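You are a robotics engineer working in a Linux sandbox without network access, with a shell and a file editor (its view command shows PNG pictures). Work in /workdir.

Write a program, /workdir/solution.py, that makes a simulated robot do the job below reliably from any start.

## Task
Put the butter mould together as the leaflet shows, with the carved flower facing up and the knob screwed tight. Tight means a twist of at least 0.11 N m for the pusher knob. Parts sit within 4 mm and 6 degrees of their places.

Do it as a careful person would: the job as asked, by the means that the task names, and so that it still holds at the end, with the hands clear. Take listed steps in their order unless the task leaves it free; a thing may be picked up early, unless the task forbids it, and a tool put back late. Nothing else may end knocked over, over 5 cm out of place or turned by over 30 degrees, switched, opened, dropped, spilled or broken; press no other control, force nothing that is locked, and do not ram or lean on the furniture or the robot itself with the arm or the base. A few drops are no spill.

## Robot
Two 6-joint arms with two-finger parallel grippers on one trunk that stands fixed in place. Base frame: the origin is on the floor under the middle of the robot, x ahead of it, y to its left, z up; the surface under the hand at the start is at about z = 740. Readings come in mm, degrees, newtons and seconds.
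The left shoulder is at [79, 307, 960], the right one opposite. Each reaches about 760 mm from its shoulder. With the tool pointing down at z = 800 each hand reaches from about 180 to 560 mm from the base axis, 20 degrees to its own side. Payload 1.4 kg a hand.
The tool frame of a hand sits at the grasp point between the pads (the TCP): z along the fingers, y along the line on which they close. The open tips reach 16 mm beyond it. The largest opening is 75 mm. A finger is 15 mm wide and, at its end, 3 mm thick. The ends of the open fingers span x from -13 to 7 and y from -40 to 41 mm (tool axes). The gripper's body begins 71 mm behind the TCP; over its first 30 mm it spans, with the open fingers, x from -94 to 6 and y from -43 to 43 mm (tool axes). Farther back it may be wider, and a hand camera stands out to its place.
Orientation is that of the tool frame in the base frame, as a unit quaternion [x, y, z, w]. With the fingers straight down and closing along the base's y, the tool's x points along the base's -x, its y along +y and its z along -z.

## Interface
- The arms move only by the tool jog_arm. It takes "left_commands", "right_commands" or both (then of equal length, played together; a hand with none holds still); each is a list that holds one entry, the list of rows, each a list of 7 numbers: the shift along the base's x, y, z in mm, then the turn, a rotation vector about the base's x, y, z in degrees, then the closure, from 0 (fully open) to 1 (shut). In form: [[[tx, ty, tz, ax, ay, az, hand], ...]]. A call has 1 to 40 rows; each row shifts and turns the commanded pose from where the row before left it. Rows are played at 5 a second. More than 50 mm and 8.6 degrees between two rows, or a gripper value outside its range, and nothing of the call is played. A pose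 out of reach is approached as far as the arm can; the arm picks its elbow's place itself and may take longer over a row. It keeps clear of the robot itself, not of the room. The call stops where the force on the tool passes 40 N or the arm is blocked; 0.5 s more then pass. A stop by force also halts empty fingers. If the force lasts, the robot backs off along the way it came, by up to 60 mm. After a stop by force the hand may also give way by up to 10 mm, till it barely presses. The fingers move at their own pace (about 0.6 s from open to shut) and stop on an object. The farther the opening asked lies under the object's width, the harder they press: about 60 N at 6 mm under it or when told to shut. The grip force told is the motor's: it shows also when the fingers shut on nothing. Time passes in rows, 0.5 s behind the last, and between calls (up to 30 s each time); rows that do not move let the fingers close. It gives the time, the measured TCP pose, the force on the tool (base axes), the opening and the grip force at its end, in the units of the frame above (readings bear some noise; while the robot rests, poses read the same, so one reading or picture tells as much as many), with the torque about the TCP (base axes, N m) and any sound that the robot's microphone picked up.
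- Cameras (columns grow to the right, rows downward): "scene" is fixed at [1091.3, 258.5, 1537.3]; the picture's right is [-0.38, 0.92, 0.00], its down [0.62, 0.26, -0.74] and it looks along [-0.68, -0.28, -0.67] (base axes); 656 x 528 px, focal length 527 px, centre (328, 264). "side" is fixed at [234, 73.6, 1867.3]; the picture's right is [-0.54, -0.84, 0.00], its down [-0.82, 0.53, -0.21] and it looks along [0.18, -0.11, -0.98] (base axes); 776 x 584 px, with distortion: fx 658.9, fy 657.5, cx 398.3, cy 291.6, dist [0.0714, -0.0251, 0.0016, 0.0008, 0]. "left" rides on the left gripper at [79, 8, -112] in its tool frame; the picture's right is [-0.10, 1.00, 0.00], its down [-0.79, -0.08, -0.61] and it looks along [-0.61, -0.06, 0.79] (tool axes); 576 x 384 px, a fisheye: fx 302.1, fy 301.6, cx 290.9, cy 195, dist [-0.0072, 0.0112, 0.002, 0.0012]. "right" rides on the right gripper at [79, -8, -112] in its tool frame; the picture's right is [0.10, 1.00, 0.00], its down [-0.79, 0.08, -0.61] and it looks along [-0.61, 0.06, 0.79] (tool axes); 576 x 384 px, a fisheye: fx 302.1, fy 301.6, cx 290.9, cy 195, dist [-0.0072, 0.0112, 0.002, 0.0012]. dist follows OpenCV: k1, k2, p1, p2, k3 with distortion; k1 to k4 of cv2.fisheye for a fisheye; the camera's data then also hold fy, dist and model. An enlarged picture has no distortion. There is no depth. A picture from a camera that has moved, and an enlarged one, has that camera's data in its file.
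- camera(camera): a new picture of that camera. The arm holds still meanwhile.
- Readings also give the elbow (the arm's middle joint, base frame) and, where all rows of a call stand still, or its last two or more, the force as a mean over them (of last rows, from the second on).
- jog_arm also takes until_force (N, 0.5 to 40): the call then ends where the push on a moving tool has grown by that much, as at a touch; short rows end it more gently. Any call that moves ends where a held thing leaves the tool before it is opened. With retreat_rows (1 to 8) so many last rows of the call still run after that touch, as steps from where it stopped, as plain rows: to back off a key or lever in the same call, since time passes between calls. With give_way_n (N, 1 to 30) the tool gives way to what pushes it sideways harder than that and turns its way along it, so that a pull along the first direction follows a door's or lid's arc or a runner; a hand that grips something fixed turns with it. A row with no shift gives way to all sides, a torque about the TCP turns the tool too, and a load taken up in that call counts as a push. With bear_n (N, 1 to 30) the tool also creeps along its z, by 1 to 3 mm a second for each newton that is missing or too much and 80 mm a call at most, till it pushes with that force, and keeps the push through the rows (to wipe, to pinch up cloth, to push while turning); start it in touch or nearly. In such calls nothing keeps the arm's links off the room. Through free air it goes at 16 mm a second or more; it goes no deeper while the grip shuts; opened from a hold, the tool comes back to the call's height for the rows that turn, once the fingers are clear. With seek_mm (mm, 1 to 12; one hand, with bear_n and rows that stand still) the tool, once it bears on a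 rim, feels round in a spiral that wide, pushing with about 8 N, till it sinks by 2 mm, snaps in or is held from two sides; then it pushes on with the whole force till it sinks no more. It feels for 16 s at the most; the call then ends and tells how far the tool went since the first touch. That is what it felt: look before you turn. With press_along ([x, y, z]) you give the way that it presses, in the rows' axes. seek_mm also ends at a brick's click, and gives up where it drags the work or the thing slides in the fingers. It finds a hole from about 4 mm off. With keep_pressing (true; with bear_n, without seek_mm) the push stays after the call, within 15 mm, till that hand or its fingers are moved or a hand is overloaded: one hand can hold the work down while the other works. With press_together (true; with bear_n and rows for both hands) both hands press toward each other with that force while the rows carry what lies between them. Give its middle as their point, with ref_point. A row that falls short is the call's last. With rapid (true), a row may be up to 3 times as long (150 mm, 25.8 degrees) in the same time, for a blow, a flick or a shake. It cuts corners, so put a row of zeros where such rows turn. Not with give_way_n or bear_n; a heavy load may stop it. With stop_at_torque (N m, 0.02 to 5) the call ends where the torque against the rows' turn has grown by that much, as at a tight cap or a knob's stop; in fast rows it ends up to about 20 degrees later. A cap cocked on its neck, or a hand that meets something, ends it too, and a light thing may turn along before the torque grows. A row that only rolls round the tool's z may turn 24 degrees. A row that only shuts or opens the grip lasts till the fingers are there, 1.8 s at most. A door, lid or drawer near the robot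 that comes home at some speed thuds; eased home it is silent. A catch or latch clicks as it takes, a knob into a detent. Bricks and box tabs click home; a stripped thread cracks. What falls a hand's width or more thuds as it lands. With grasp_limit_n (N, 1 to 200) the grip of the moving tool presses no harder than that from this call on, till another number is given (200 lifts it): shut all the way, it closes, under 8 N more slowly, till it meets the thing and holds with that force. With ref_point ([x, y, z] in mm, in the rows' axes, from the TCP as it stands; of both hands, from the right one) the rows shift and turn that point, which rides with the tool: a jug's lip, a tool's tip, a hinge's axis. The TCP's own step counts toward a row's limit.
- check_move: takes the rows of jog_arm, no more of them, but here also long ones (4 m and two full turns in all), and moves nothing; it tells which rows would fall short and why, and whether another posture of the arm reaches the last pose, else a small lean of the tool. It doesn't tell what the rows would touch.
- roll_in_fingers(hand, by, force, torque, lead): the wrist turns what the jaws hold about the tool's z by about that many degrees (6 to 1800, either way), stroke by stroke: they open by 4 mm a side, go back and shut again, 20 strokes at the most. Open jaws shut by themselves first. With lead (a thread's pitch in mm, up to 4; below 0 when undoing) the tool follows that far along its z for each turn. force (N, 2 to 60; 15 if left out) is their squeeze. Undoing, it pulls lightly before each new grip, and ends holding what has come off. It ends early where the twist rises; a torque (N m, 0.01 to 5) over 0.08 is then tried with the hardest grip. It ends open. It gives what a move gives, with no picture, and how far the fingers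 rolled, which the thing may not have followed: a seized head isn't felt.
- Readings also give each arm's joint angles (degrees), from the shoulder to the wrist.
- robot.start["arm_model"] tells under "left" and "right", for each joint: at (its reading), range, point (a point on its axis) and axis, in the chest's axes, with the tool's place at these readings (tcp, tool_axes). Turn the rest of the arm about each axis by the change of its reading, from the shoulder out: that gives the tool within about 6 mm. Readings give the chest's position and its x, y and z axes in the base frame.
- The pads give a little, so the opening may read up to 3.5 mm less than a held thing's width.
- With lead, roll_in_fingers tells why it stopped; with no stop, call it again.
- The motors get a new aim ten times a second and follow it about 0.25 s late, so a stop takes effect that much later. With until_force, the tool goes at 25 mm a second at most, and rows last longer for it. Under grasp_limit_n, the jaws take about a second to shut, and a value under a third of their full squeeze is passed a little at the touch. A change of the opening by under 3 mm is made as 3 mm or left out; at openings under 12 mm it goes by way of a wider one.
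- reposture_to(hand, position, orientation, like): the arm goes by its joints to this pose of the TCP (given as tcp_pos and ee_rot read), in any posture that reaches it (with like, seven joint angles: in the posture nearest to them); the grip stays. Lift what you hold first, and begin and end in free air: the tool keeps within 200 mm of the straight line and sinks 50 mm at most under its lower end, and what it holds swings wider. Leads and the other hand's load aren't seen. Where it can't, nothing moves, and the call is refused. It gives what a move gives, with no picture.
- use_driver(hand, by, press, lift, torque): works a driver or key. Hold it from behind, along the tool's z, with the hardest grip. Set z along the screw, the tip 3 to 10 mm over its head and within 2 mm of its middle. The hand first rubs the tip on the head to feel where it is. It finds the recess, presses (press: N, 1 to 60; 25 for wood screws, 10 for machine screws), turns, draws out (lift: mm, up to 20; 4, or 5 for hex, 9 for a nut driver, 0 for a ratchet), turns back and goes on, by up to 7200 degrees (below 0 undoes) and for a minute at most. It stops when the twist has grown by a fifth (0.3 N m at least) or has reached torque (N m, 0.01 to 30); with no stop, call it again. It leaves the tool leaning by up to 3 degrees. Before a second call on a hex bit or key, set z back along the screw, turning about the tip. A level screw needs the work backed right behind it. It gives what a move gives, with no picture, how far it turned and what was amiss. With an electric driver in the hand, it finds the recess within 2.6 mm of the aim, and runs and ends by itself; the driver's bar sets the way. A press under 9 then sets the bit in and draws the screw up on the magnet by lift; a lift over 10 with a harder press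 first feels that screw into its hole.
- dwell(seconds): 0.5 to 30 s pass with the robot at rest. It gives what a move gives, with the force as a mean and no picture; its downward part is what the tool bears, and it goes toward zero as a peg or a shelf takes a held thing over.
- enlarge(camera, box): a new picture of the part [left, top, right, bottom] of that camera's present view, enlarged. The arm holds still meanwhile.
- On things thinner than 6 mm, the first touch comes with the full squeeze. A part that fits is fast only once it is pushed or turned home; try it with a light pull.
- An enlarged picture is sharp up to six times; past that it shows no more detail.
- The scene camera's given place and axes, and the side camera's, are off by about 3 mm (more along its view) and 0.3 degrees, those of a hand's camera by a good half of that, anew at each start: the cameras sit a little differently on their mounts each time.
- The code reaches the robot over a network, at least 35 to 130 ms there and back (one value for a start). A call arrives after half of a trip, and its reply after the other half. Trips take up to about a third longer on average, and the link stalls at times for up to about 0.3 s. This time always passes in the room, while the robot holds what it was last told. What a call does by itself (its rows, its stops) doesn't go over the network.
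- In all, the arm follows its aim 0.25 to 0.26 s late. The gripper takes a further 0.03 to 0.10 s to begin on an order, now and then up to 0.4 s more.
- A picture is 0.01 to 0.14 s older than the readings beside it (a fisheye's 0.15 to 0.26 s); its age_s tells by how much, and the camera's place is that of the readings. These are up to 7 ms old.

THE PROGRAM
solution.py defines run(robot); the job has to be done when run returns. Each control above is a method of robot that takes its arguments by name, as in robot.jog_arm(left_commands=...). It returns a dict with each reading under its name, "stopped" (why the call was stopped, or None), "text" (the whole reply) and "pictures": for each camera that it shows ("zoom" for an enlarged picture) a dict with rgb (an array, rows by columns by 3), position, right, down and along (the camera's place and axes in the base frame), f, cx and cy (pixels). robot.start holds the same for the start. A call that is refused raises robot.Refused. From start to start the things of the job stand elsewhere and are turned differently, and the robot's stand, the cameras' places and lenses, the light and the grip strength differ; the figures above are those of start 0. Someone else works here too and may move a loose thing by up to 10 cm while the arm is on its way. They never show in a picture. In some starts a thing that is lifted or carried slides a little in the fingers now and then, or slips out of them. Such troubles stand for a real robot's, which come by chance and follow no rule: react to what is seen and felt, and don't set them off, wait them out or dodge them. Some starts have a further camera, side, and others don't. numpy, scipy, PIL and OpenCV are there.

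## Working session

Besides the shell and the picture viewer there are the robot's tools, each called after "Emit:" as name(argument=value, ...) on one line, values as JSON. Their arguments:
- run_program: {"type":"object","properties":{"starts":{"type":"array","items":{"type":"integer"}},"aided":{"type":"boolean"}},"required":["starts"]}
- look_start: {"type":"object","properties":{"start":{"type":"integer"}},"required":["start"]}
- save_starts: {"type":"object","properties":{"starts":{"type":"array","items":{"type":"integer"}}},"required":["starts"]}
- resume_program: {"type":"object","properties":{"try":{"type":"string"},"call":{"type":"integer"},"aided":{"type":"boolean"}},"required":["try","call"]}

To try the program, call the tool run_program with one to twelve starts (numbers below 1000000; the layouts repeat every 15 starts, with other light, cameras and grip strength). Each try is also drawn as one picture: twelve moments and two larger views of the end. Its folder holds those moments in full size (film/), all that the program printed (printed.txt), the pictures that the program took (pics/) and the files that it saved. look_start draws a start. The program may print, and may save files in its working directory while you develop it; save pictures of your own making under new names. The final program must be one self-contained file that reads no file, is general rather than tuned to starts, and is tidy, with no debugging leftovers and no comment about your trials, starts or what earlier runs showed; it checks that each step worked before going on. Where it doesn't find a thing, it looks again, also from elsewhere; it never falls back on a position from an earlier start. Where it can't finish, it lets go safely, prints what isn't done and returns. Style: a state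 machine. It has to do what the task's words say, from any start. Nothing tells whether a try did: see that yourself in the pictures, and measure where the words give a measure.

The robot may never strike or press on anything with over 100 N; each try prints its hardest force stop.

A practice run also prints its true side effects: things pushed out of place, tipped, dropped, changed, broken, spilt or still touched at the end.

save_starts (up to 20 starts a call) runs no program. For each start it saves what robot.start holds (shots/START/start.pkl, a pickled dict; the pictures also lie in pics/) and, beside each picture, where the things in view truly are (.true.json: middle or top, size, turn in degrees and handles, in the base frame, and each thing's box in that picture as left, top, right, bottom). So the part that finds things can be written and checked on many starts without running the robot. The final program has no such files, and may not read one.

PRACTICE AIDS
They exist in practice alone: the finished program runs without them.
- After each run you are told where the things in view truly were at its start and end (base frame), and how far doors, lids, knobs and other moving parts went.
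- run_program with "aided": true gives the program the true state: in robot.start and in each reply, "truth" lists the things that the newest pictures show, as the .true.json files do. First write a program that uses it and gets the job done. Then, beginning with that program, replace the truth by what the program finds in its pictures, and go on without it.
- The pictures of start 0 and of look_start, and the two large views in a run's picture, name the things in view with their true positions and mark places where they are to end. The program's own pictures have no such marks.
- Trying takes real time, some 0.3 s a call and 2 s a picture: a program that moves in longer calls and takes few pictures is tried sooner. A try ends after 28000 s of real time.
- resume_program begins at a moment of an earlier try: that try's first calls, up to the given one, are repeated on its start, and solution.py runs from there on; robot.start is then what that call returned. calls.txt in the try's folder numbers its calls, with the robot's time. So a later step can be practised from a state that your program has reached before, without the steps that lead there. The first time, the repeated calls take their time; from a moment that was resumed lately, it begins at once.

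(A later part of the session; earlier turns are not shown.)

View /workdir/tmp/m0.png

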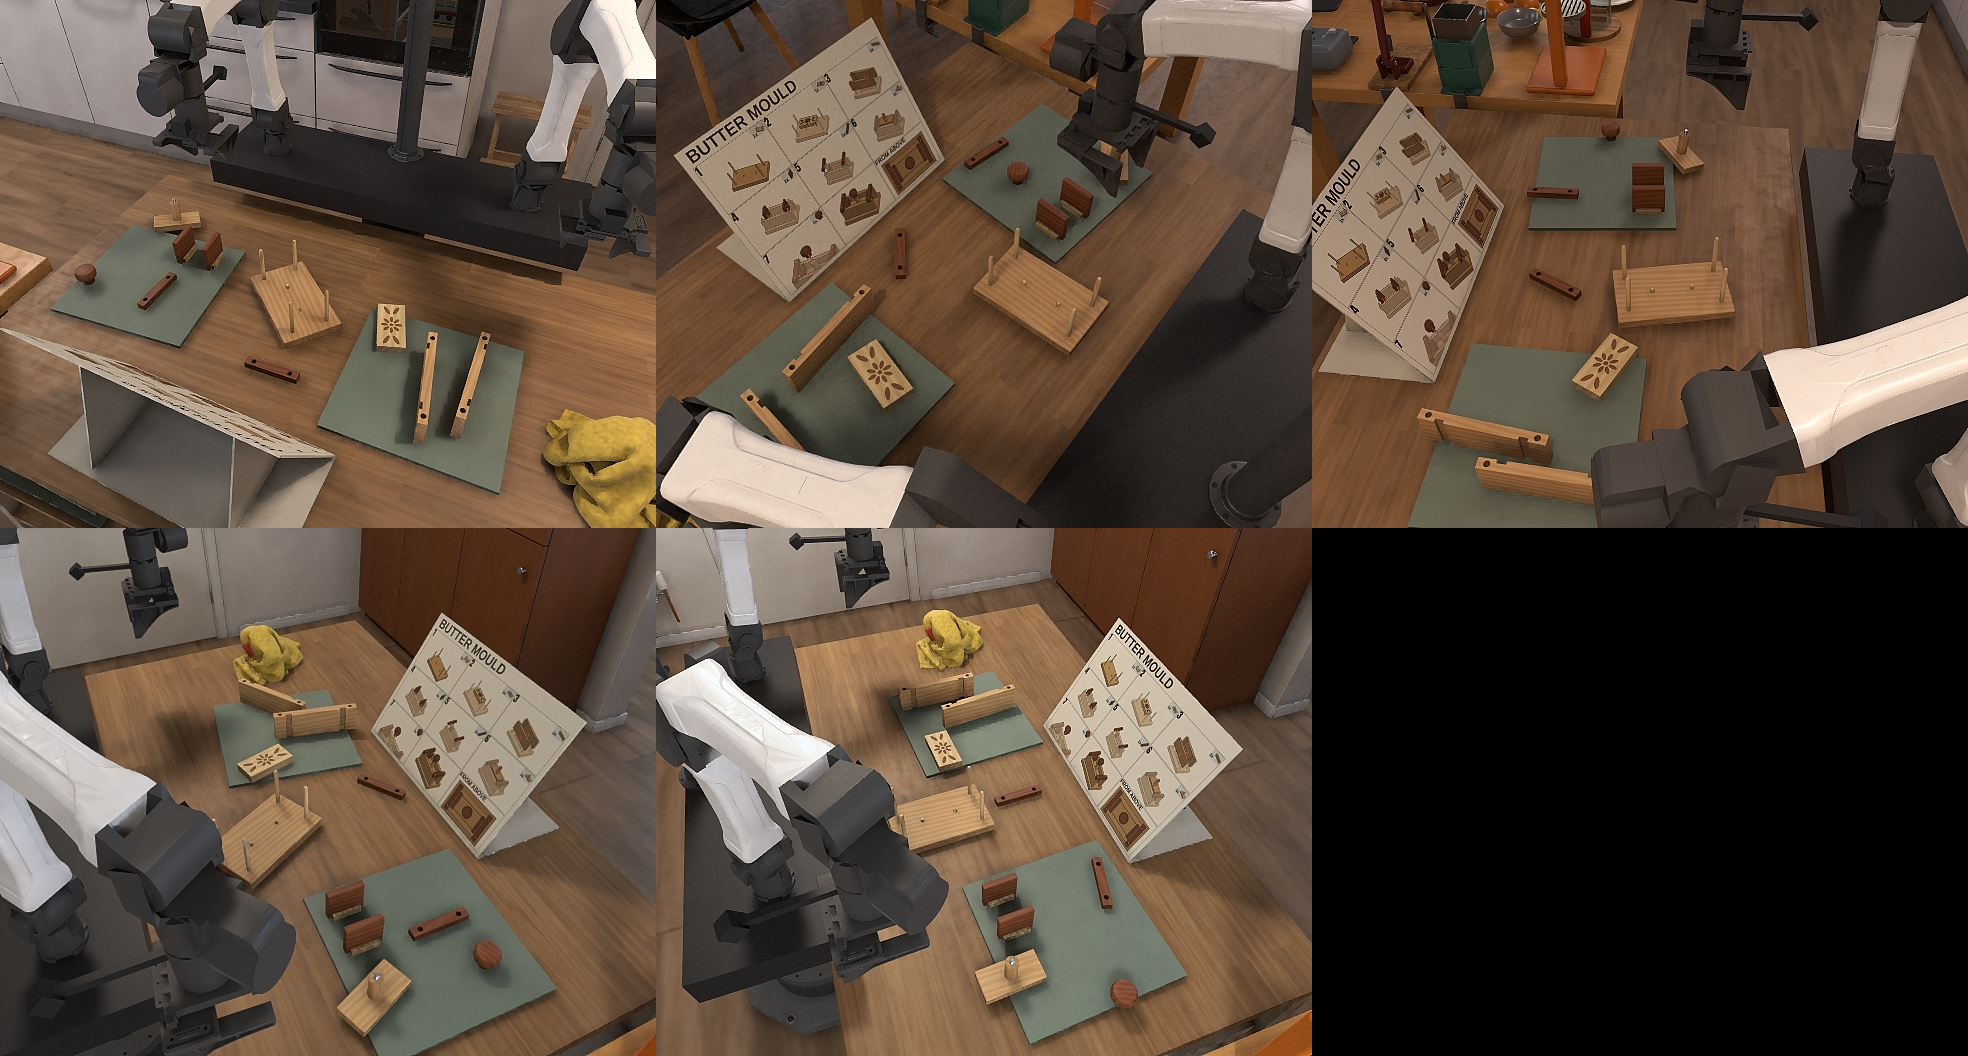

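View /workdir/tmp/m1.png

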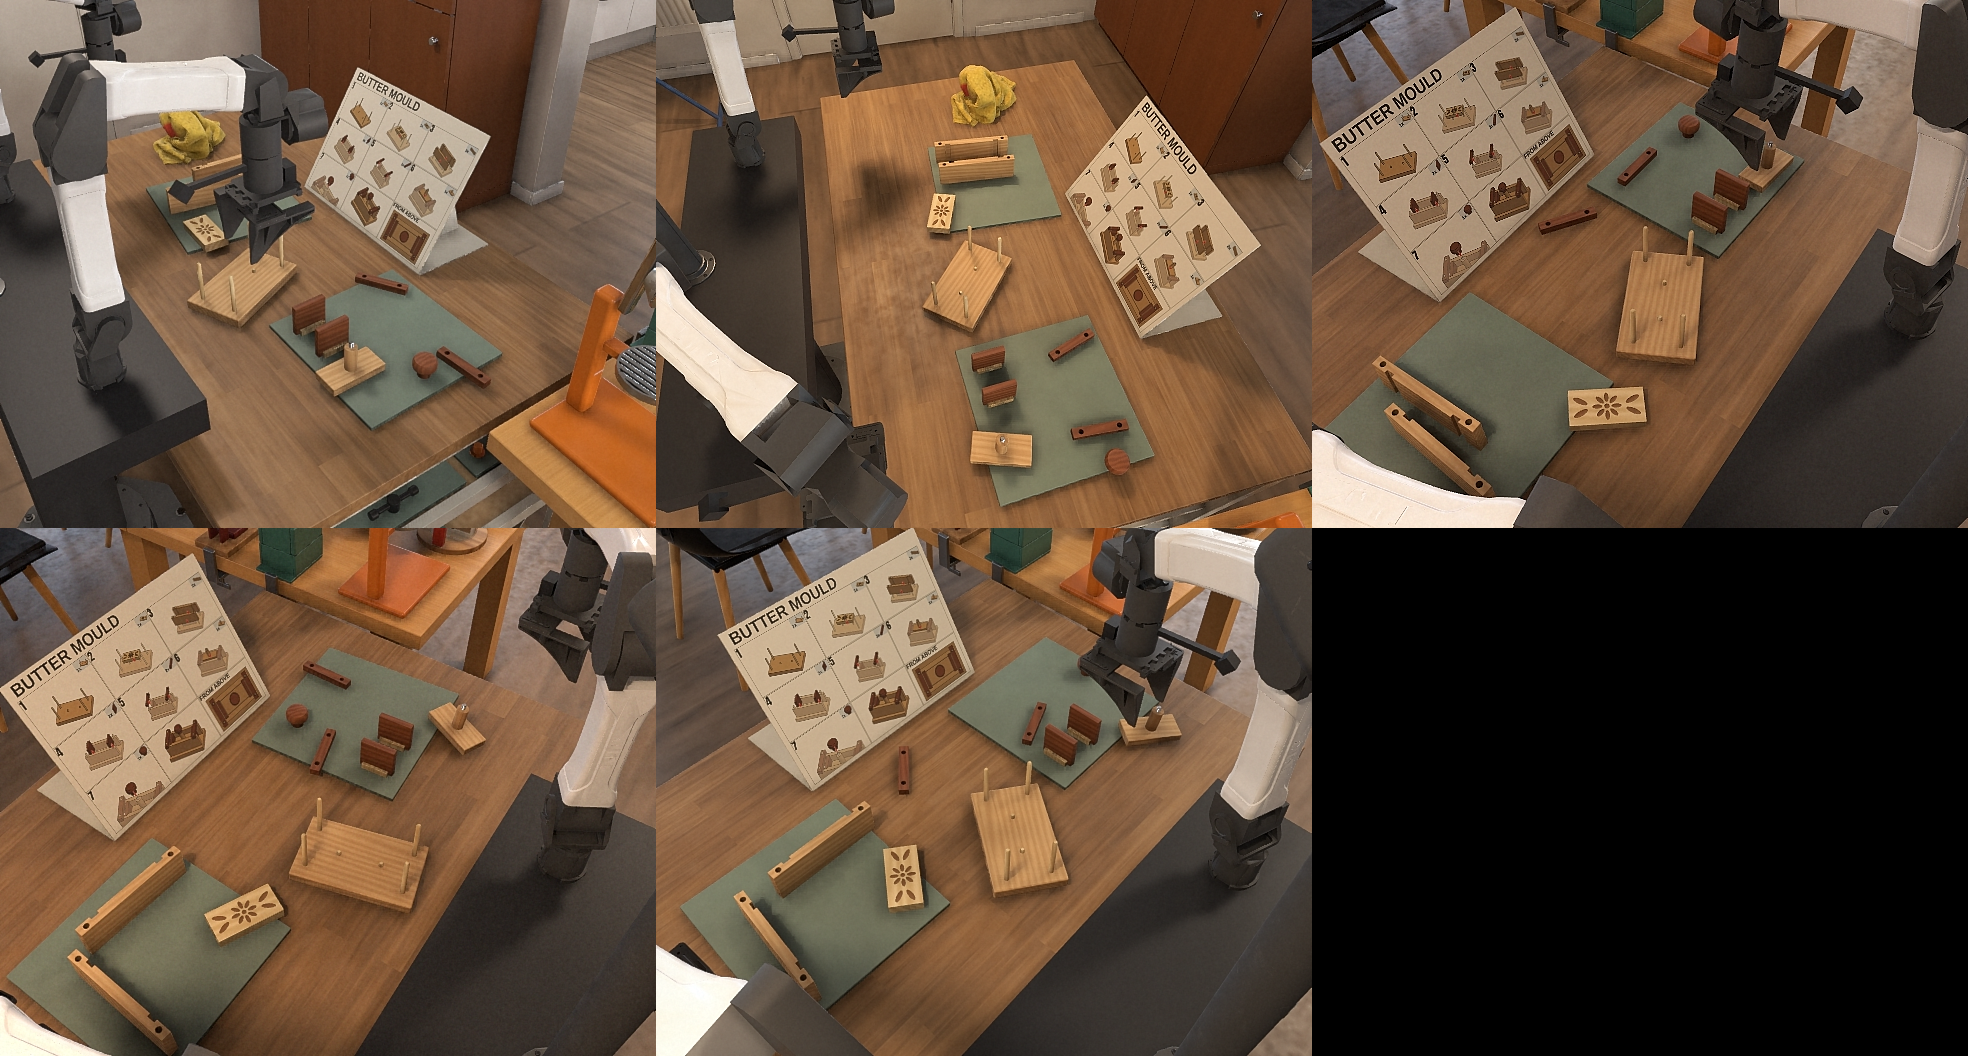

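View /workdir/tmp/m2.png

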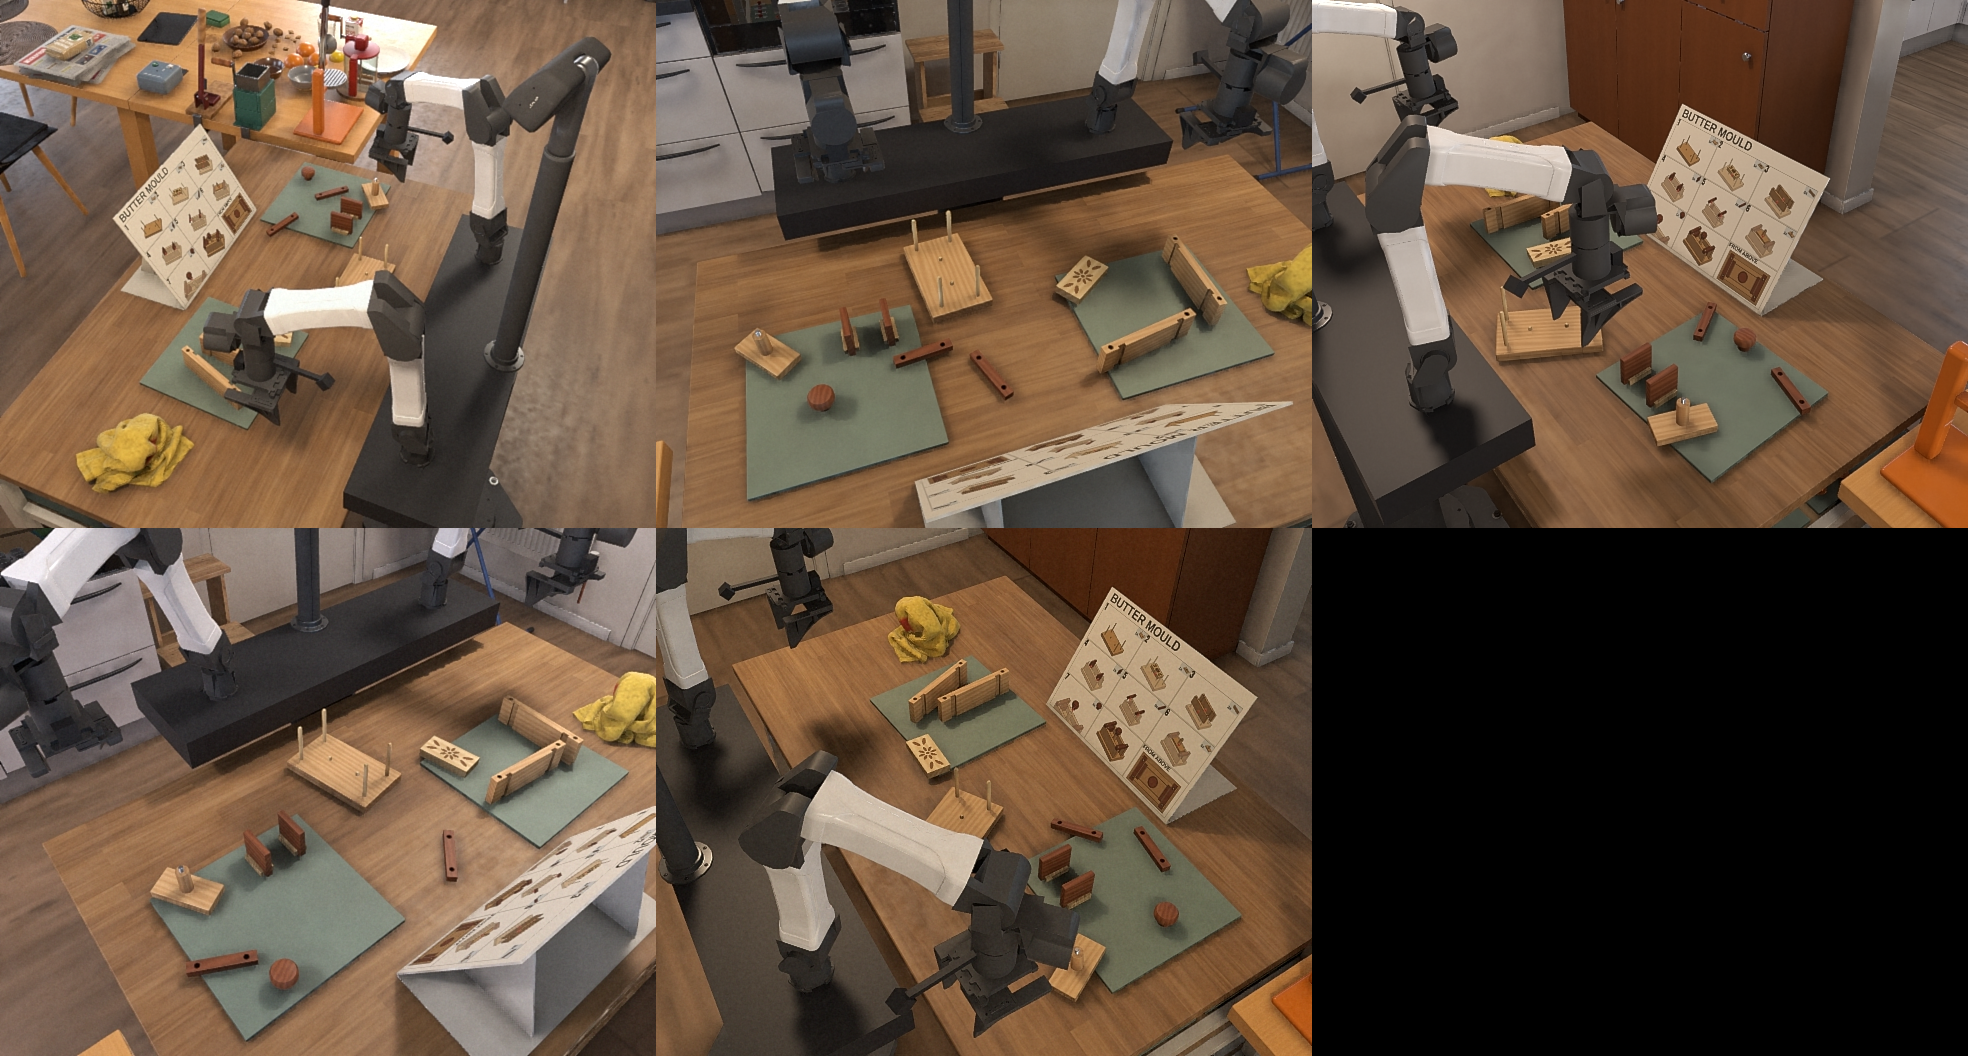

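```bash
cd /workdir; cat > solution.py <<'EOF'
import numpy as np, cv2
def run(robot):
    print(list(robot.start.keys()))
    print(robot.start.get('truth'))
    def z(cam,box,name):
        r=robot.enlarge(camera=cam,box=box)
        p=r['pictures']['zoom']
        print(name,{k:(v if k!='rgb' else v.shape) for k,v in p.items()})
        print(r['text'])
    z('scene',[10,10,300,310],'leaflet')
    z('scene',[50,120,140,210],'l1')
    z('scene',[110,70,200,160],'l2')
    z('scene',[160,30,250,120],'l3')
    z('scene',[80,170,170,260],'l4')
    z('scene',[135,120,225,210],'l5')
    z('scene',[190,80,280,170],'l6')
    z('scene',[110,210,200,300],'l7')
    z('scene',[160,160,250,250],'l8')
    z('scene',[205,120,295,210],'l9')
    z('scene',[310,220,460,360],'base')
    z('scene',[330,150,450,250],'ends')
    z('scene',[110,270,270,420],'side')
EOF
```

```text
(no output)
```

Emit:
run_program(starts=[1], aided=true)

```text
start 1: the program ran to its end; ended at 1 s after 13 calls; force stops 0; side effects: none; picture: runs/002_start1/film.png
truly, at the start (base frame, mm): butter mould base middle [358.0, -139.0, 790.0], turned 1.0 degrees; carved flower plate middle [468.0, 138.0, 758.0], turned -14.0 degrees; grooved side board middle [488.0, 303.0, 779.0], turned 175.0 degrees; end board middle [430.0, -271.0, 779.0], turned -95.0 degrees; tie bar middle [610.0, -59.0, 747.0], turned 43.0 degrees; grooved side board middle [564.0, 145.0, 779.0], turned -85.0 degrees; end board middle [424.0, -340.0, 779.0], turned -95.0 degrees; tie bar middle [638.0, -344.0, 756.0], turned -10.0 degrees; butter pusher middle [426.0, -482.0, 785.0], turned -58.0 degrees; pusher knob middle [550.0, -329.0, 767.0], turned 163.0 degrees; mould fittings board middle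 [511.0, -378.0, 750.0], turned -95.0 degrees; mould parts board middle [520.0, 217.0, 744.0], turned -92.0 degrees; yellow t-shirt middle [571.0, 518.0, 772.0], its own corners (two of the hem, then the upper outer ends) [[575.0, 439.0, 741.0], [567.0, 511.0, 741.0], [669.0, 567.0, 741.0], [494.0, 463.0, 741.0]], the middle of its top edge [593.0, 602.0, 745.0], 21% lying open
truly, at the end (base frame, mm): butter mould base middle [358.0, -139.0, 790.0], turned 1.0 degrees; carved flower plate middle [468.0, 138.0, 758.0], turned -14.0 degrees; grooved side board middle [488.0, 303.0, 779.0], turned 175.0 degrees; end board middle [430.0, -271.0, 779.0], turned -95.0 degrees; tie bar middle [610.0, -59.0, 747.0], turned 43.0 degrees; grooved side board middle [564.0, 145.0, 779.0], turned -85.0 degrees; end board middle [424.0, -340.0, 779.0], turned -95.0 degrees; tie bar middle [638.0, -344.0, 756.0], turned -10.0 degrees; butter pusher middle [426.0, -482.0, 785.0], turned -58.0 degrees; pusher knob middle [550.0, -329.0, 767.0], turned 163.0 degrees; mould fittings board middle [511.0, -378.0, 750.0], turned -95.0 degrees; mould parts board middle [520.0, 217.0, 744.0], turned -92.0 degrees; yellow t-shirt middle [571.0, 518.0, 772.0], its own corners (two of the hem, then the upper outer ends) [[575.0, 439.0, 741.0], [567.0, 511.0, 741.0], [669.0, 567.0, 741.0], [494.0, 463.0, 741.0]], the middle of its top edge [593.0, 602.0, 745.0], 21% lying open
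.87 times; it has an f, cx and cy of its own
l5 {'position': array([  77.9,  371.4, 1677.7]), 'right': array([-0.784 , -0.6207,  0.    ]), 'down': array([-0.5099,  0.6441, -0.5701]), 'along': array([ 0.3539, -0.447 , -0.8216]), 'f': 3754.3, 'cx': 1196.3, 'cy': 844.8, 'age_s': 0.045, 'rgb': (528, 656, 3)}
5.87 times; it has an f, cx and cy of its own
l6 {'position': array([  77.9,  371.4, 1677.7]), 'right': array([-0.784 , -0.6207,  0.    ]), 'down': array([-0.5099,  0.6441, -0.5701]), 'along': array([ 0.3539, -0.447 , -0.8216]), 'f': 3754.3, 'cx': 873.6, 'cy': 1079.5, 'age_s': 0.026, 'rgb': (528, 656, 3)}
5.87 times; it has an f, cx and cy of its own
l7 {'position': array([  77.9,  371.4, 1677.7]), 'right': array([-0.784 , -0.6207,  0.    ]), 'down': array([-0.5099,  0.6441, -0.5701]), 'along': array([ 0.3539, -0.447 , -0.8216]), 'f': 3754.3, 'cx': 1342.9, 'cy': 316.8, 'age_s': 0.049, 'rgb': (528, 656, 3)}
5.87 times; it has an f, cx and cy of its own
l8 {'position': array([  77.9,  371.4, 1677.7]), 'right': array([-0.784 , -0.6207,  0.    ]), 'down': array([-0.5099,  0.6441, -0.5701]), 'along': array([ 0.3539, -0.447 , -0.8216]), 'f': 3754.3, 'cx': 1049.6, 'cy': 610.1, 'age_s': 0.02, 'rgb': (528, 656, 3)}
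5.87 times; it has an f, cx and cy of its own
l9 {'position': array([  77.9,  371.4, 1677.7]), 'right': array([-0.784 , -0.6207,  0.    ]), 'down': array([-0.5099,  0.6441, -0.5701]), 'along': array([ 0.3539, -0.447 , -0.8216]), 'f': 3754.3, 'cx': 785.6, 'cy': 844.8, 'age_s': 0.043, 'rgb': (528, 656, 3)}
5.87 times; it has an f, cx and cy of its own
base {'position': array([  77.9,  371.4, 1677.7]), 'right': array([-0.784 , -0.6207,  0.    ]), 'down': array([-0.5099,  0.6441, -0.5701]), 'along': array([ 0.3539, -0.447 , -0.8216]), 'f': 2413.5, 'cx': 113.0, 'cy': 165.9, 'age_s': 0.047, 'rgb': (528, 656, 3)}
3.77 times; it has an f, cx and cy of its own
ends {'position': array([  77.9,  371.4, 1677.7]), 'right': array([-0.784 , -0.6207,  0.    ]), 'down': array([-0.5099,  0.6441, -0.5701]), 'along': array([ 0.3539, -0.447 , -0.8216]), 'f': 3378.9, 'cx': 0.6, 'cy': 601.9, 'age_s': 0.037, 'rgb': (528, 656, 3)}
5.28 times; it has an f, cx and cy of its own
side {'position': array([  77.9,  371.4, 1677.7]), 'right': array([-0.784 , -0.6207,  0.    ]), 'down': array([-0.5099,  0.6441, -0.5701]), 'along': array([ 0.3539, -0.447 , -0.8216]), 'f': 2252.6, 'cx': 813.8, 'cy': -21.1, 'age_s': 0.051, 'rgb': (528, 656, 3)}
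3.52 times; it has an f, cx and cy of its own
```

```bash
cd /workdir; ls runs/002_start1 runs/002_start1/pics; cat runs/002_start1/calls.txt; python3 -c "
import cv2,numpy as np,glob
fs=sorted(glob.glob('runs/002_start1/pics/*zoom*.png'))
print(fs)
ims=[cv2.imread(f) for f in fs]
cv2.imwrite('tmp/a.png',np.vstack([np.hstack(ims[1:4]),np.hstack(ims[4:7]),np.hstack(ims[7:10])]))
cv2.imwrite('tmp/b.png',np.vstack([np.hstack([ims[0],ims[10]]),np.hstack(ims[11:13])]))
"
```

```text
runs/002_start1:
calls.txt
film
film.png
pics
printed.txt
solution.py

runs/002_start1/pics:
000_left.json
000_left.png
000_right.json
000_right.png
000_scene.json
000_scene.png
000_side.json
000_side.png
001_zoom.json
001_zoom.png
002_zoom.json
002_zoom.png
003_zoom.json
003_zoom.png
004_zoom.json
004_zoom.png
005_zoom.json
005_zoom.png
006_zoom.json
006_zoom.png
007_zoom.json
007_zoom.png
008_zoom.json
008_zoom.png
009_zoom.json
009_zoom.png
010_zoom.json
010_zoom.png
011_zoom.json
011_zoom.png
012_zoom.json
012_zoom.png
013_zoom.json
013_zoom.png
1 0.1 s enlarge
2 0.2 s enlarge
3 0.3 s enlarge
4 0.4 s enlarge
5 0.4 s enlarge
6 0.5 s enlarge
7 0.6 s enlarge
8 0.7 s enlarge
9 0.8 s enlarge
10 0.9 s enlarge
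11 0.9 s enlarge
12 1.0 s enlarge
13 1.1 s enlarge
['runs/002_start1/pics/001_zoom.png', 'runs/002_start1/pics/002_zoom.png', 'runs/002_start1/pics/003_zoom.png', 'runs/002_start1/pics/004_zoom.png', 'runs/002_start1/pics/005_zoom.png', 'runs/002_start1/pics/006_zoom.png', 'runs/002_start1/pics/007_zoom.png', 'runs/002_start1/pics/008_zoom.png', 'runs/002_start1/pics/009_zoom.png', 'runs/002_start1/pics/010_zoom.png', 'runs/002_start1/pics/011_zoom.png', 'runs/002_start1/pics/012_zoom.png', 'runs/002_start1/pics/013_zoom.png']
```

View /workdir/tmp/a.png

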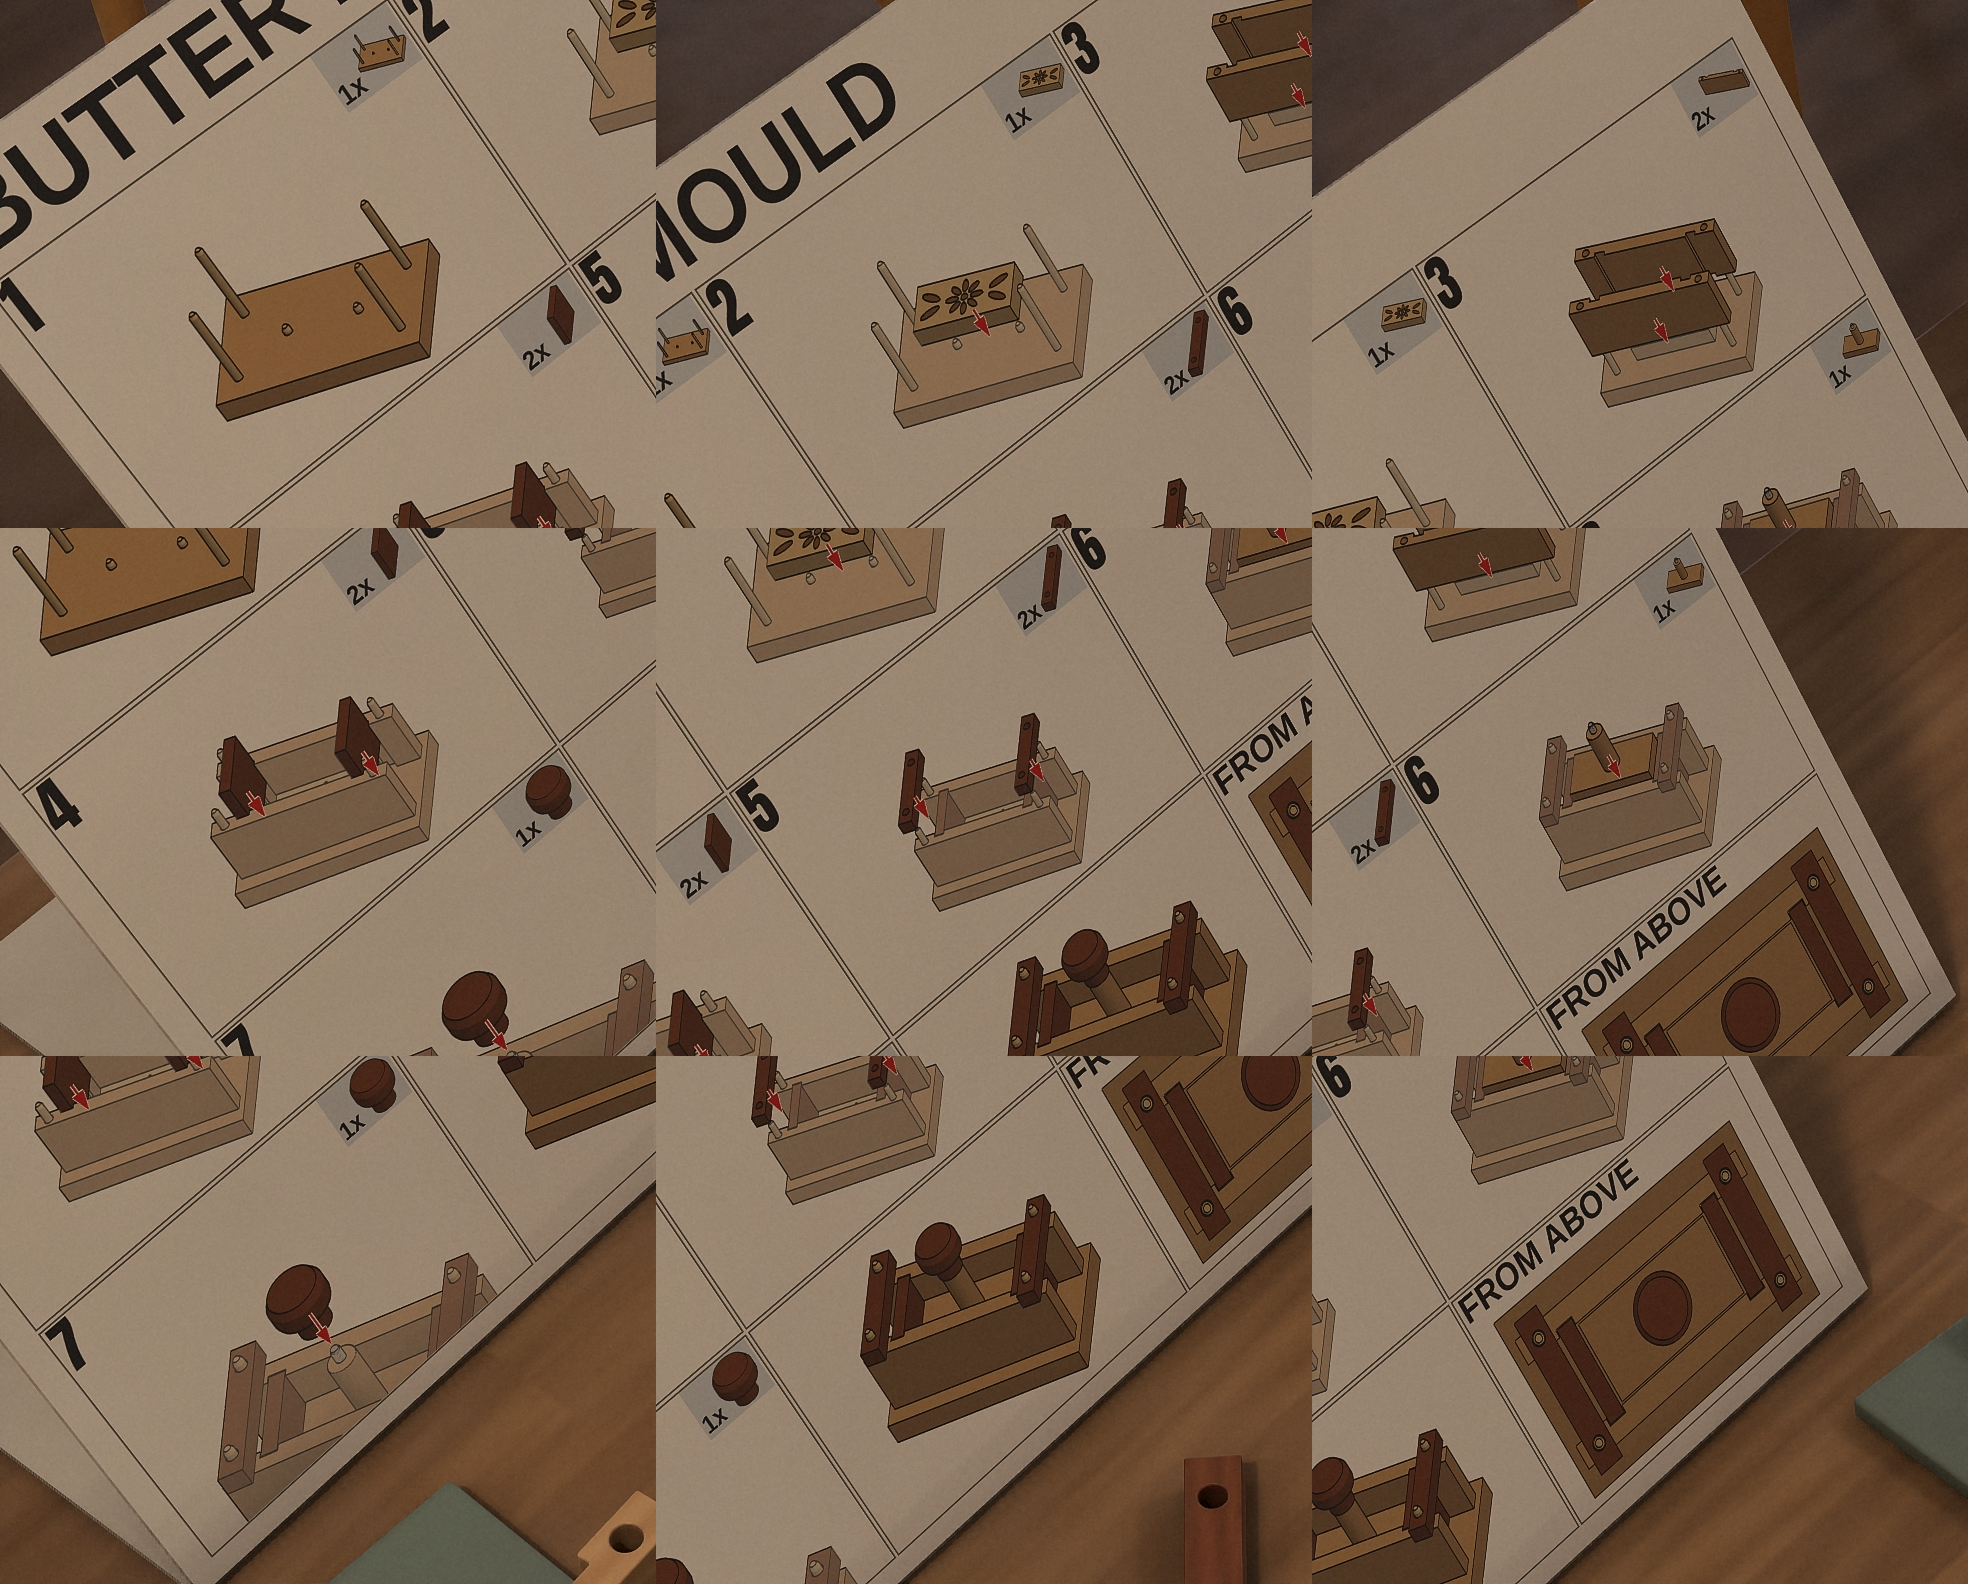

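View /workdir/tmp/b.png

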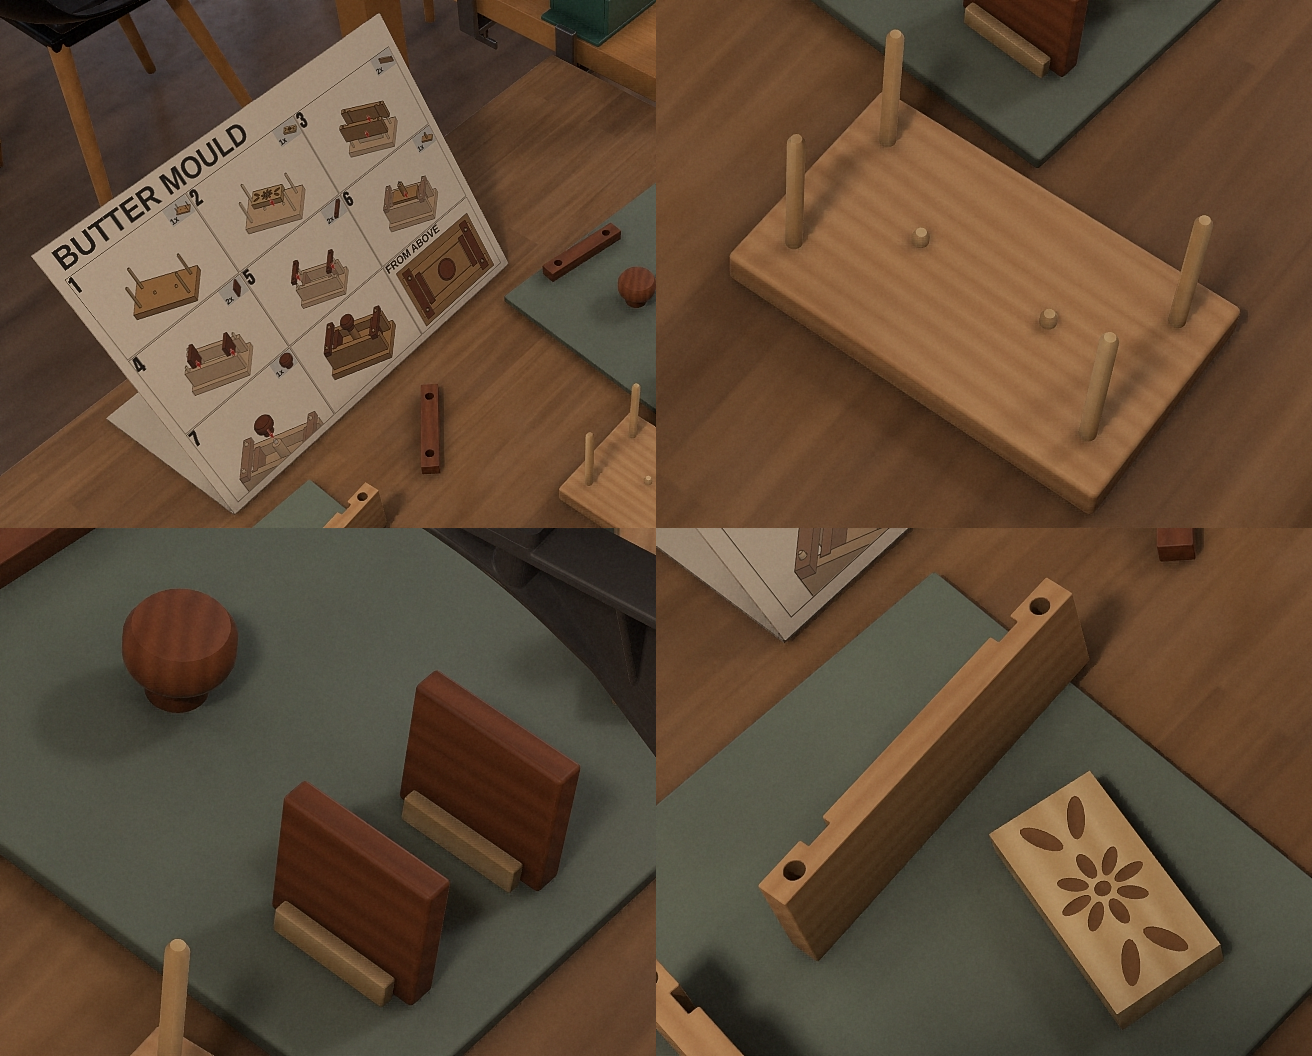

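```bash
cd /workdir; head -c 1500 runs/002_start1/printed.txt; echo; mkdir -p dev; cat > dev/util0.py <<'EOF'
import numpy as np, cv2, time, pickle
from scipy.spatial.transform import Rotation as Rot
def pose(r,h):
    return np.array(r[h+'_tcp_pos'],float), Rot.from_quat(r[h+'_ee_rot']).as_matrix()
DOWN=np.diag([-1.,1,-1])
def ori(yaw,pitch=0):
    return Rot.from_euler('z',yaw,degrees=True).as_matrix()@Rot.from_euler('y',-pitch,degrees=True).as_matrix()@DOWN
class A:
    def __init__(s,robot):
        s.robot=robot; s.r=robot.start
        s.cmd={h:pose(s.r,h) for h in('left','right')}; s.g={'left':0,'right':0}; s.log=[]
    def go(s,h,p,R,g=None,step=30,hold=1,**kw):
        p0,R0=s.cmd[h]; p=np.array(p,float)
        if g is not None: s.g[h]=g
        d=p-p0; w=np.degrees(Rot.from_matrix(R@R0.T).as_rotvec())
        n=int(max(1,np.ceil(np.linalg.norm(d)/step),np.ceil(np.linalg.norm(w)/7)))
        rows=[[*map(float,d/n),*map(float,w/n),s.g[h]]]*n+[[0,0,0,0,0,0,s.g[h]]]*hold
        t=time.time()
        s.r=s.robot.jog_arm(**{h+'_commands':[rows]},**kw)
        s.cmd[h]=(p,R)
        q,Q=pose(s.r,h)
        print('go',h,np.round(p,1),'err',np.round(q-p,1),np.round(np.degrees(Rot.from_matrix(Q@R.T).as_rotvec()),2),'F',s.r[h+'_force'],s.r['stopped'],list(s.r.get('pictures',{})),'%.1fs'%(time.time()-t))
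        s.log.append(('go',h,p,R,s.r))
        return s.r
    def pic(s,c):
        t=time.time(); r=s.robot.camera(camera=c); s.log.append(('pic',c,r)); print('pic %.1f'%(time.time()-t)); return r
    def zoom(s,c,box):
        t=time.time(); r=s.robot.enlarge(camera=c,box=[int(b) for b in box]); s.log.append(('zoom',c,box,r)); print('zoom %.1f'%(time.time()-t)); return r
    def save(s):
        pickle.dump(s.log,open('log.pkl','wb'))
EOF
cat dev/util0.py - > solution.py <<'EOF'
def run(robot):
    a=A(robot)
    r=a.go('right',[358,-139,900],ori(0)); print(r['text']); print(list(r.keys()))
    a.pic('right')
    a.zoom('right',[145,60,435,253])
    a.zoom('right',[0,0,576,384])
    a.zoom('right',[0,0,200,133])
    r=a.go('left',[488,303,860],ori(0))
    a.pic('left')
    # small steps
    for d in (1,1,1,1,1,-1,-1,-1,-1,-1,-1,3,3,-3,-3):
        p,R=a.cmd['right']; a.go('right',p+[d,0,0],R)
    for d in (1,1,1,1,1,-1,-1,-1,-1,-1,-1,3,3,-3,-3):
        p,R=a.cmd['right']; a.go('right',p+[0,d,0],R)
    for d in (1,1,1,1,1,-1,-1,-1,-1,-1,-1,3,3,-3,-3):
        p,R=a.cmd['right']; a.go('right',p+[0,0,d],R)
    r=robot.check_move(right_commands=[[[300,0,-100,0,0,0,0]]]); print(r)
    a.save()
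EOF
```

```text
['stopped', 'text', 'clock', 'left_tcp_pos', 'left_ee_rot', 'left_force', 'left_moment', 'left_width', 'left_finger_force', 'left_joint angles', 'left_elbow', 'right_tcp_pos', 'right_ee_rot', 'right_force', 'right_moment', 'right_width', 'right_finger_force', 'right_joint angles', 'right_elbow', 'chest position', 'chest axes', 'truth', 'pictures', 'arm_model']
[{'name': 'butter mould base', 'centre': [358.0, -139.0, 790.0], 'size': [200.0, 120.0, 101.0], 'yaw': 1.0, 'tilt': 0, 'foot_top_z': [740.0, 841.0]}, {'name': 'carved flower plate', 'centre': [468.0, 138.0, 758.0], 'size': [107.0, 53.0, 18.0], 'yaw': -14.0, 'tilt': 0, 'foot_top_z': [749.0, 767.0]}, {'name': 'grooved side board', 'centre': [488.0, 303.0, 779.0], 'size': [188.0, 16.0, 60.0], 'yaw': 175.0, 'tilt': 0, 'foot_top_z': [749.0, 809.0]}, {'name': 'end board', 'centre': [430.0, -271.0, 779.0], 'size': [12.0, 65.0, 60.0], 'yaw': -95.0, 'tilt': 0, 'foot_top_z': [749.0, 809.0]}, {'name': 'tie bar', 'centre': [610.0, -59.0, 747.0], 'size': [18.0, 104.0, 14.0], 'yaw': 43.0, 'tilt': 0, 'foot_top_z': [740.0, 754.0]}, {'name': 'grooved side board', 'centre': [564.0, 145.0, 779.0], 'size': [188.0, 16.0, 60.0], 'yaw': -85.0, 'tilt': 0, 'foot_top_z': [749.0, 809.0]}, {'name': 'end board', 'centre': [424.0, -340.0, 779.0], 'size': [12.0, 65.0, 60.0], 'yaw': -95.0, 'tilt': 0, 'foot_top_z': [749.0, 809.0]}, {'name': 'tie bar', 'centre': [638.0, -344.0, 756.0], 'size': [18.0, 104.0, 14.0], 'yaw': -10.0, 'tilt': 0, 'foot_top_z': 
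```

Emit:
run_program(starts=[1])

```text
start 1: the program ran to its end; ended at 49 s after 53 calls; force stops 0; side effects: none; picture: runs/003_start1/film.png
truly, at the start (base frame, mm): butter mould base middle [358.0, -139.0, 790.0], turned 1.0 degrees; carved flower plate middle [468.0, 138.0, 758.0], turned -14.0 degrees; grooved side board middle [488.0, 303.0, 779.0], turned 175.0 degrees; end board middle [430.0, -271.0, 779.0], turned -95.0 degrees; tie bar middle [610.0, -59.0, 747.0], turned 43.0 degrees; grooved side board middle [564.0, 145.0, 779.0], turned -85.0 degrees; end board middle [424.0, -340.0, 779.0], turned -95.0 degrees; tie bar middle [638.0, -344.0, 756.0], turned -10.0 degrees; butter pusher middle [426.0, -482.0, 785.0], turned -58.0 degrees; pusher knob middle [550.0, -329.0, 767.0], turned 163.0 degrees; mould fittings board middle [511.0, -378.0, 750.0], turned -95.0 degrees; mould parts board middle [520.0, 217.0, 744.0], turned -92.0 degrees; yellow t-shirt middle [571.0, 518.0, 772.0], its own corners (two of the hem, then the upper outer ends) [[575.0, 439.0, 741.0], [567.0, 511.0, 741.0], [669.0, 567.0, 741.0], [494.0, 463.0, 741.0]], the middle of its top edge [593.0, 602.0, 745.0], 21% lying open
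truly, at the end (base frame, mm): butter mould base middle [358.0, -139.0, 790.0], turned 1.0 degrees; carved flower plate middle [468.0, 138.0, 758.0], turned -14.0 degrees; grooved side board middle [488.0, 303.0, 779.0], turned 175.0 degrees; end board middle [430.0, -271.0, 779.0], turned -95.0 degrees; tie bar middle [610.0, -59.0, 747.0], turned 43.0 degrees; grooved side board middle [564.0, 145.0, 779.0], turned -85.0 degrees; end board middle [424.0, -340.0, 779.0], turned -95.0 degrees; tie bar middle [638.0, -344.0, 756.0], turned -10.0 degrees; butter pusher middle [426.0, -482.0, 785.0], turned -58.0 degrees; pusher knob middle [550.0, -329.0, 767.0], turned 163.0 degrees; mould parts board middle [520.0, 217.0, 744.0], turned -92.0 degrees; yellow t-shirt middle [571.0, 518.0, 772.0], its own corners (two of the hem, then the upper outer ends) [[575.0, 439.0, 741.0], [567.0, 511.0, 741.0], [669.0, 567.0, 741.0], [494.0, 463.0, 741.0]], the middle of its top edge [593.0, 602.0, 745.0], 21% lying open; mould fittings board middle [511.0, -378.0, 750.0], turned -95.0 degrees; butter mould leaflet middle [790.0, -73.0, 873.0], turned -89.0 degrees
-139.  900.] err [-1.   1.7 -0.8] [-0.11  0.34 -0.11] F [2.8, 3.1, 0.1] None [] 0.8s
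go right [ 357. -140.  900.] err [-0.8  2.2 -0.6] [-0.11  0.34 -0.23] F [3.3, 1.8, 0.5] None [] 2.1s
go right [ 357. -137.  900.] err [-0.4  0.8 -0.3] [0.   0.23 0.  ] F [-0.7, -0.3, -0.8] None [] 1.5s
go right [ 357. -134.  900.] err [-0.3  0.3  0.4] [0.11 0.   0.23] F [-4.1, -2.1, -0.3] None [] 1.0s
go right [ 357. -137.  900.] err [-0.1  0.9 -0.1] [ 0.    0.11 -0.11] F [2.9, 1.1, 0.6] None [] 1.5s
go right [ 357. -140.  900.] err [-1.2  0.9 -0.3] [-0.11  0.34 -0.34] F [4.4, 2.1, 0.1] None [] 1.1s
go right [ 357. -140.  901.] err [-1.   0.4 -1.3] [-0.11  0.34 -0.34] F [2.0, 1.0, -0.8] None [] 0.7s
go right [ 357. -140.  902.] err [-1.2  0.7 -1.4] [-0.11  0.23 -0.34] F [0.5, 0.3, -1.8] None [] 1.9s
go right [ 357. -140.  903.] err [ 0.1  1.  -0.9] [ 0.    0.   -0.34] F [-1.4, -0.4, -1.2] None [] 1.2s
go right [ 357. -140.  904.] err [-0.3  0.8 -1.4] [ 0.    0.11 -0.34] F [0.8, 0.1, -1.5] None [] 0.7s
go right [ 357. -140.  905.] err [ 0.8  0.9 -0.5] [ 0.    0.   -0.34] F [0.7, -0.4, -1.4] None [] 0.9s
go right [ 357. -140.  904.] err [0.5 0.8 0.1] [ 0.    0.11 -0.34] F [1.9, 1.7, 0.6] None [] 1.3s
go right [ 357. -140.  903.] err [0.7 1.1 0.8] [ 0.    0.11 -0.34] F [-1.3, 0.7, 0.0] None [] 1.2s
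go right [ 357. -140.  902.] err [0.6 1.4 1.4] [ 0.    0.11 -0.34] F [0.6, -0.5, 1.5] None [] 1.3s
go right [ 357. -140.  901.] err [0.1 1.  1.8] [ 0.    0.11 -0.23] F [1.0, 0.5, 1.4] None [] 0.7s
go right [ 357. -140.  900.] err [-0.4  1.1  1.3] [ 0.    0.11 -0.23] F [0.8, 1.5, 1.2] None [] 0.8s
go right [ 357. -140.  899.] err [-1.   0.7  0.9] [ 0.    0.23 -0.23] F [1.8, 0.9, 0.9] None [] 1.0s
go right [ 357. -140.  902.] err [-1.   0.9 -1.3] [ 0.    0.23 -0.23] F [-0.3, -0.4, -2.9] None [] 1.5s
go right [ 357. -140.  905.] err [-0.2  1.2 -1.4] [ 0.    0.11 -0.23] F [0.3, -0.1, -1.5] None [] 0.7s
go right [ 357. -140.  902.] err [-0.9  0.7  0.3] [-0.11  0.23 -0.23] F [3.4, 1.0, 0.1] None [] 1.9s
go right [ 357. -140.  899.] err [-1.   1.   0.8] [ 0.    0.11 -0.23] F [0.5, 0.4, 1.1] None [] 0.7s
{'stopped': None, 'text': 'right hand would fall short: row 1 (row 1: joint 4 at its end (1 is at the shoulder); short by 153.0 mm and 0.0 degrees; no clear posture reaches the last pose from here)', 'right hand would fall short': 'row 1 (row 1: joint 4 at its end (1 is at the shoulder); short by 153.0 mm and 0.0 degrees; no clear posture reaches the last pose from here)', 'pictures': {}}
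```

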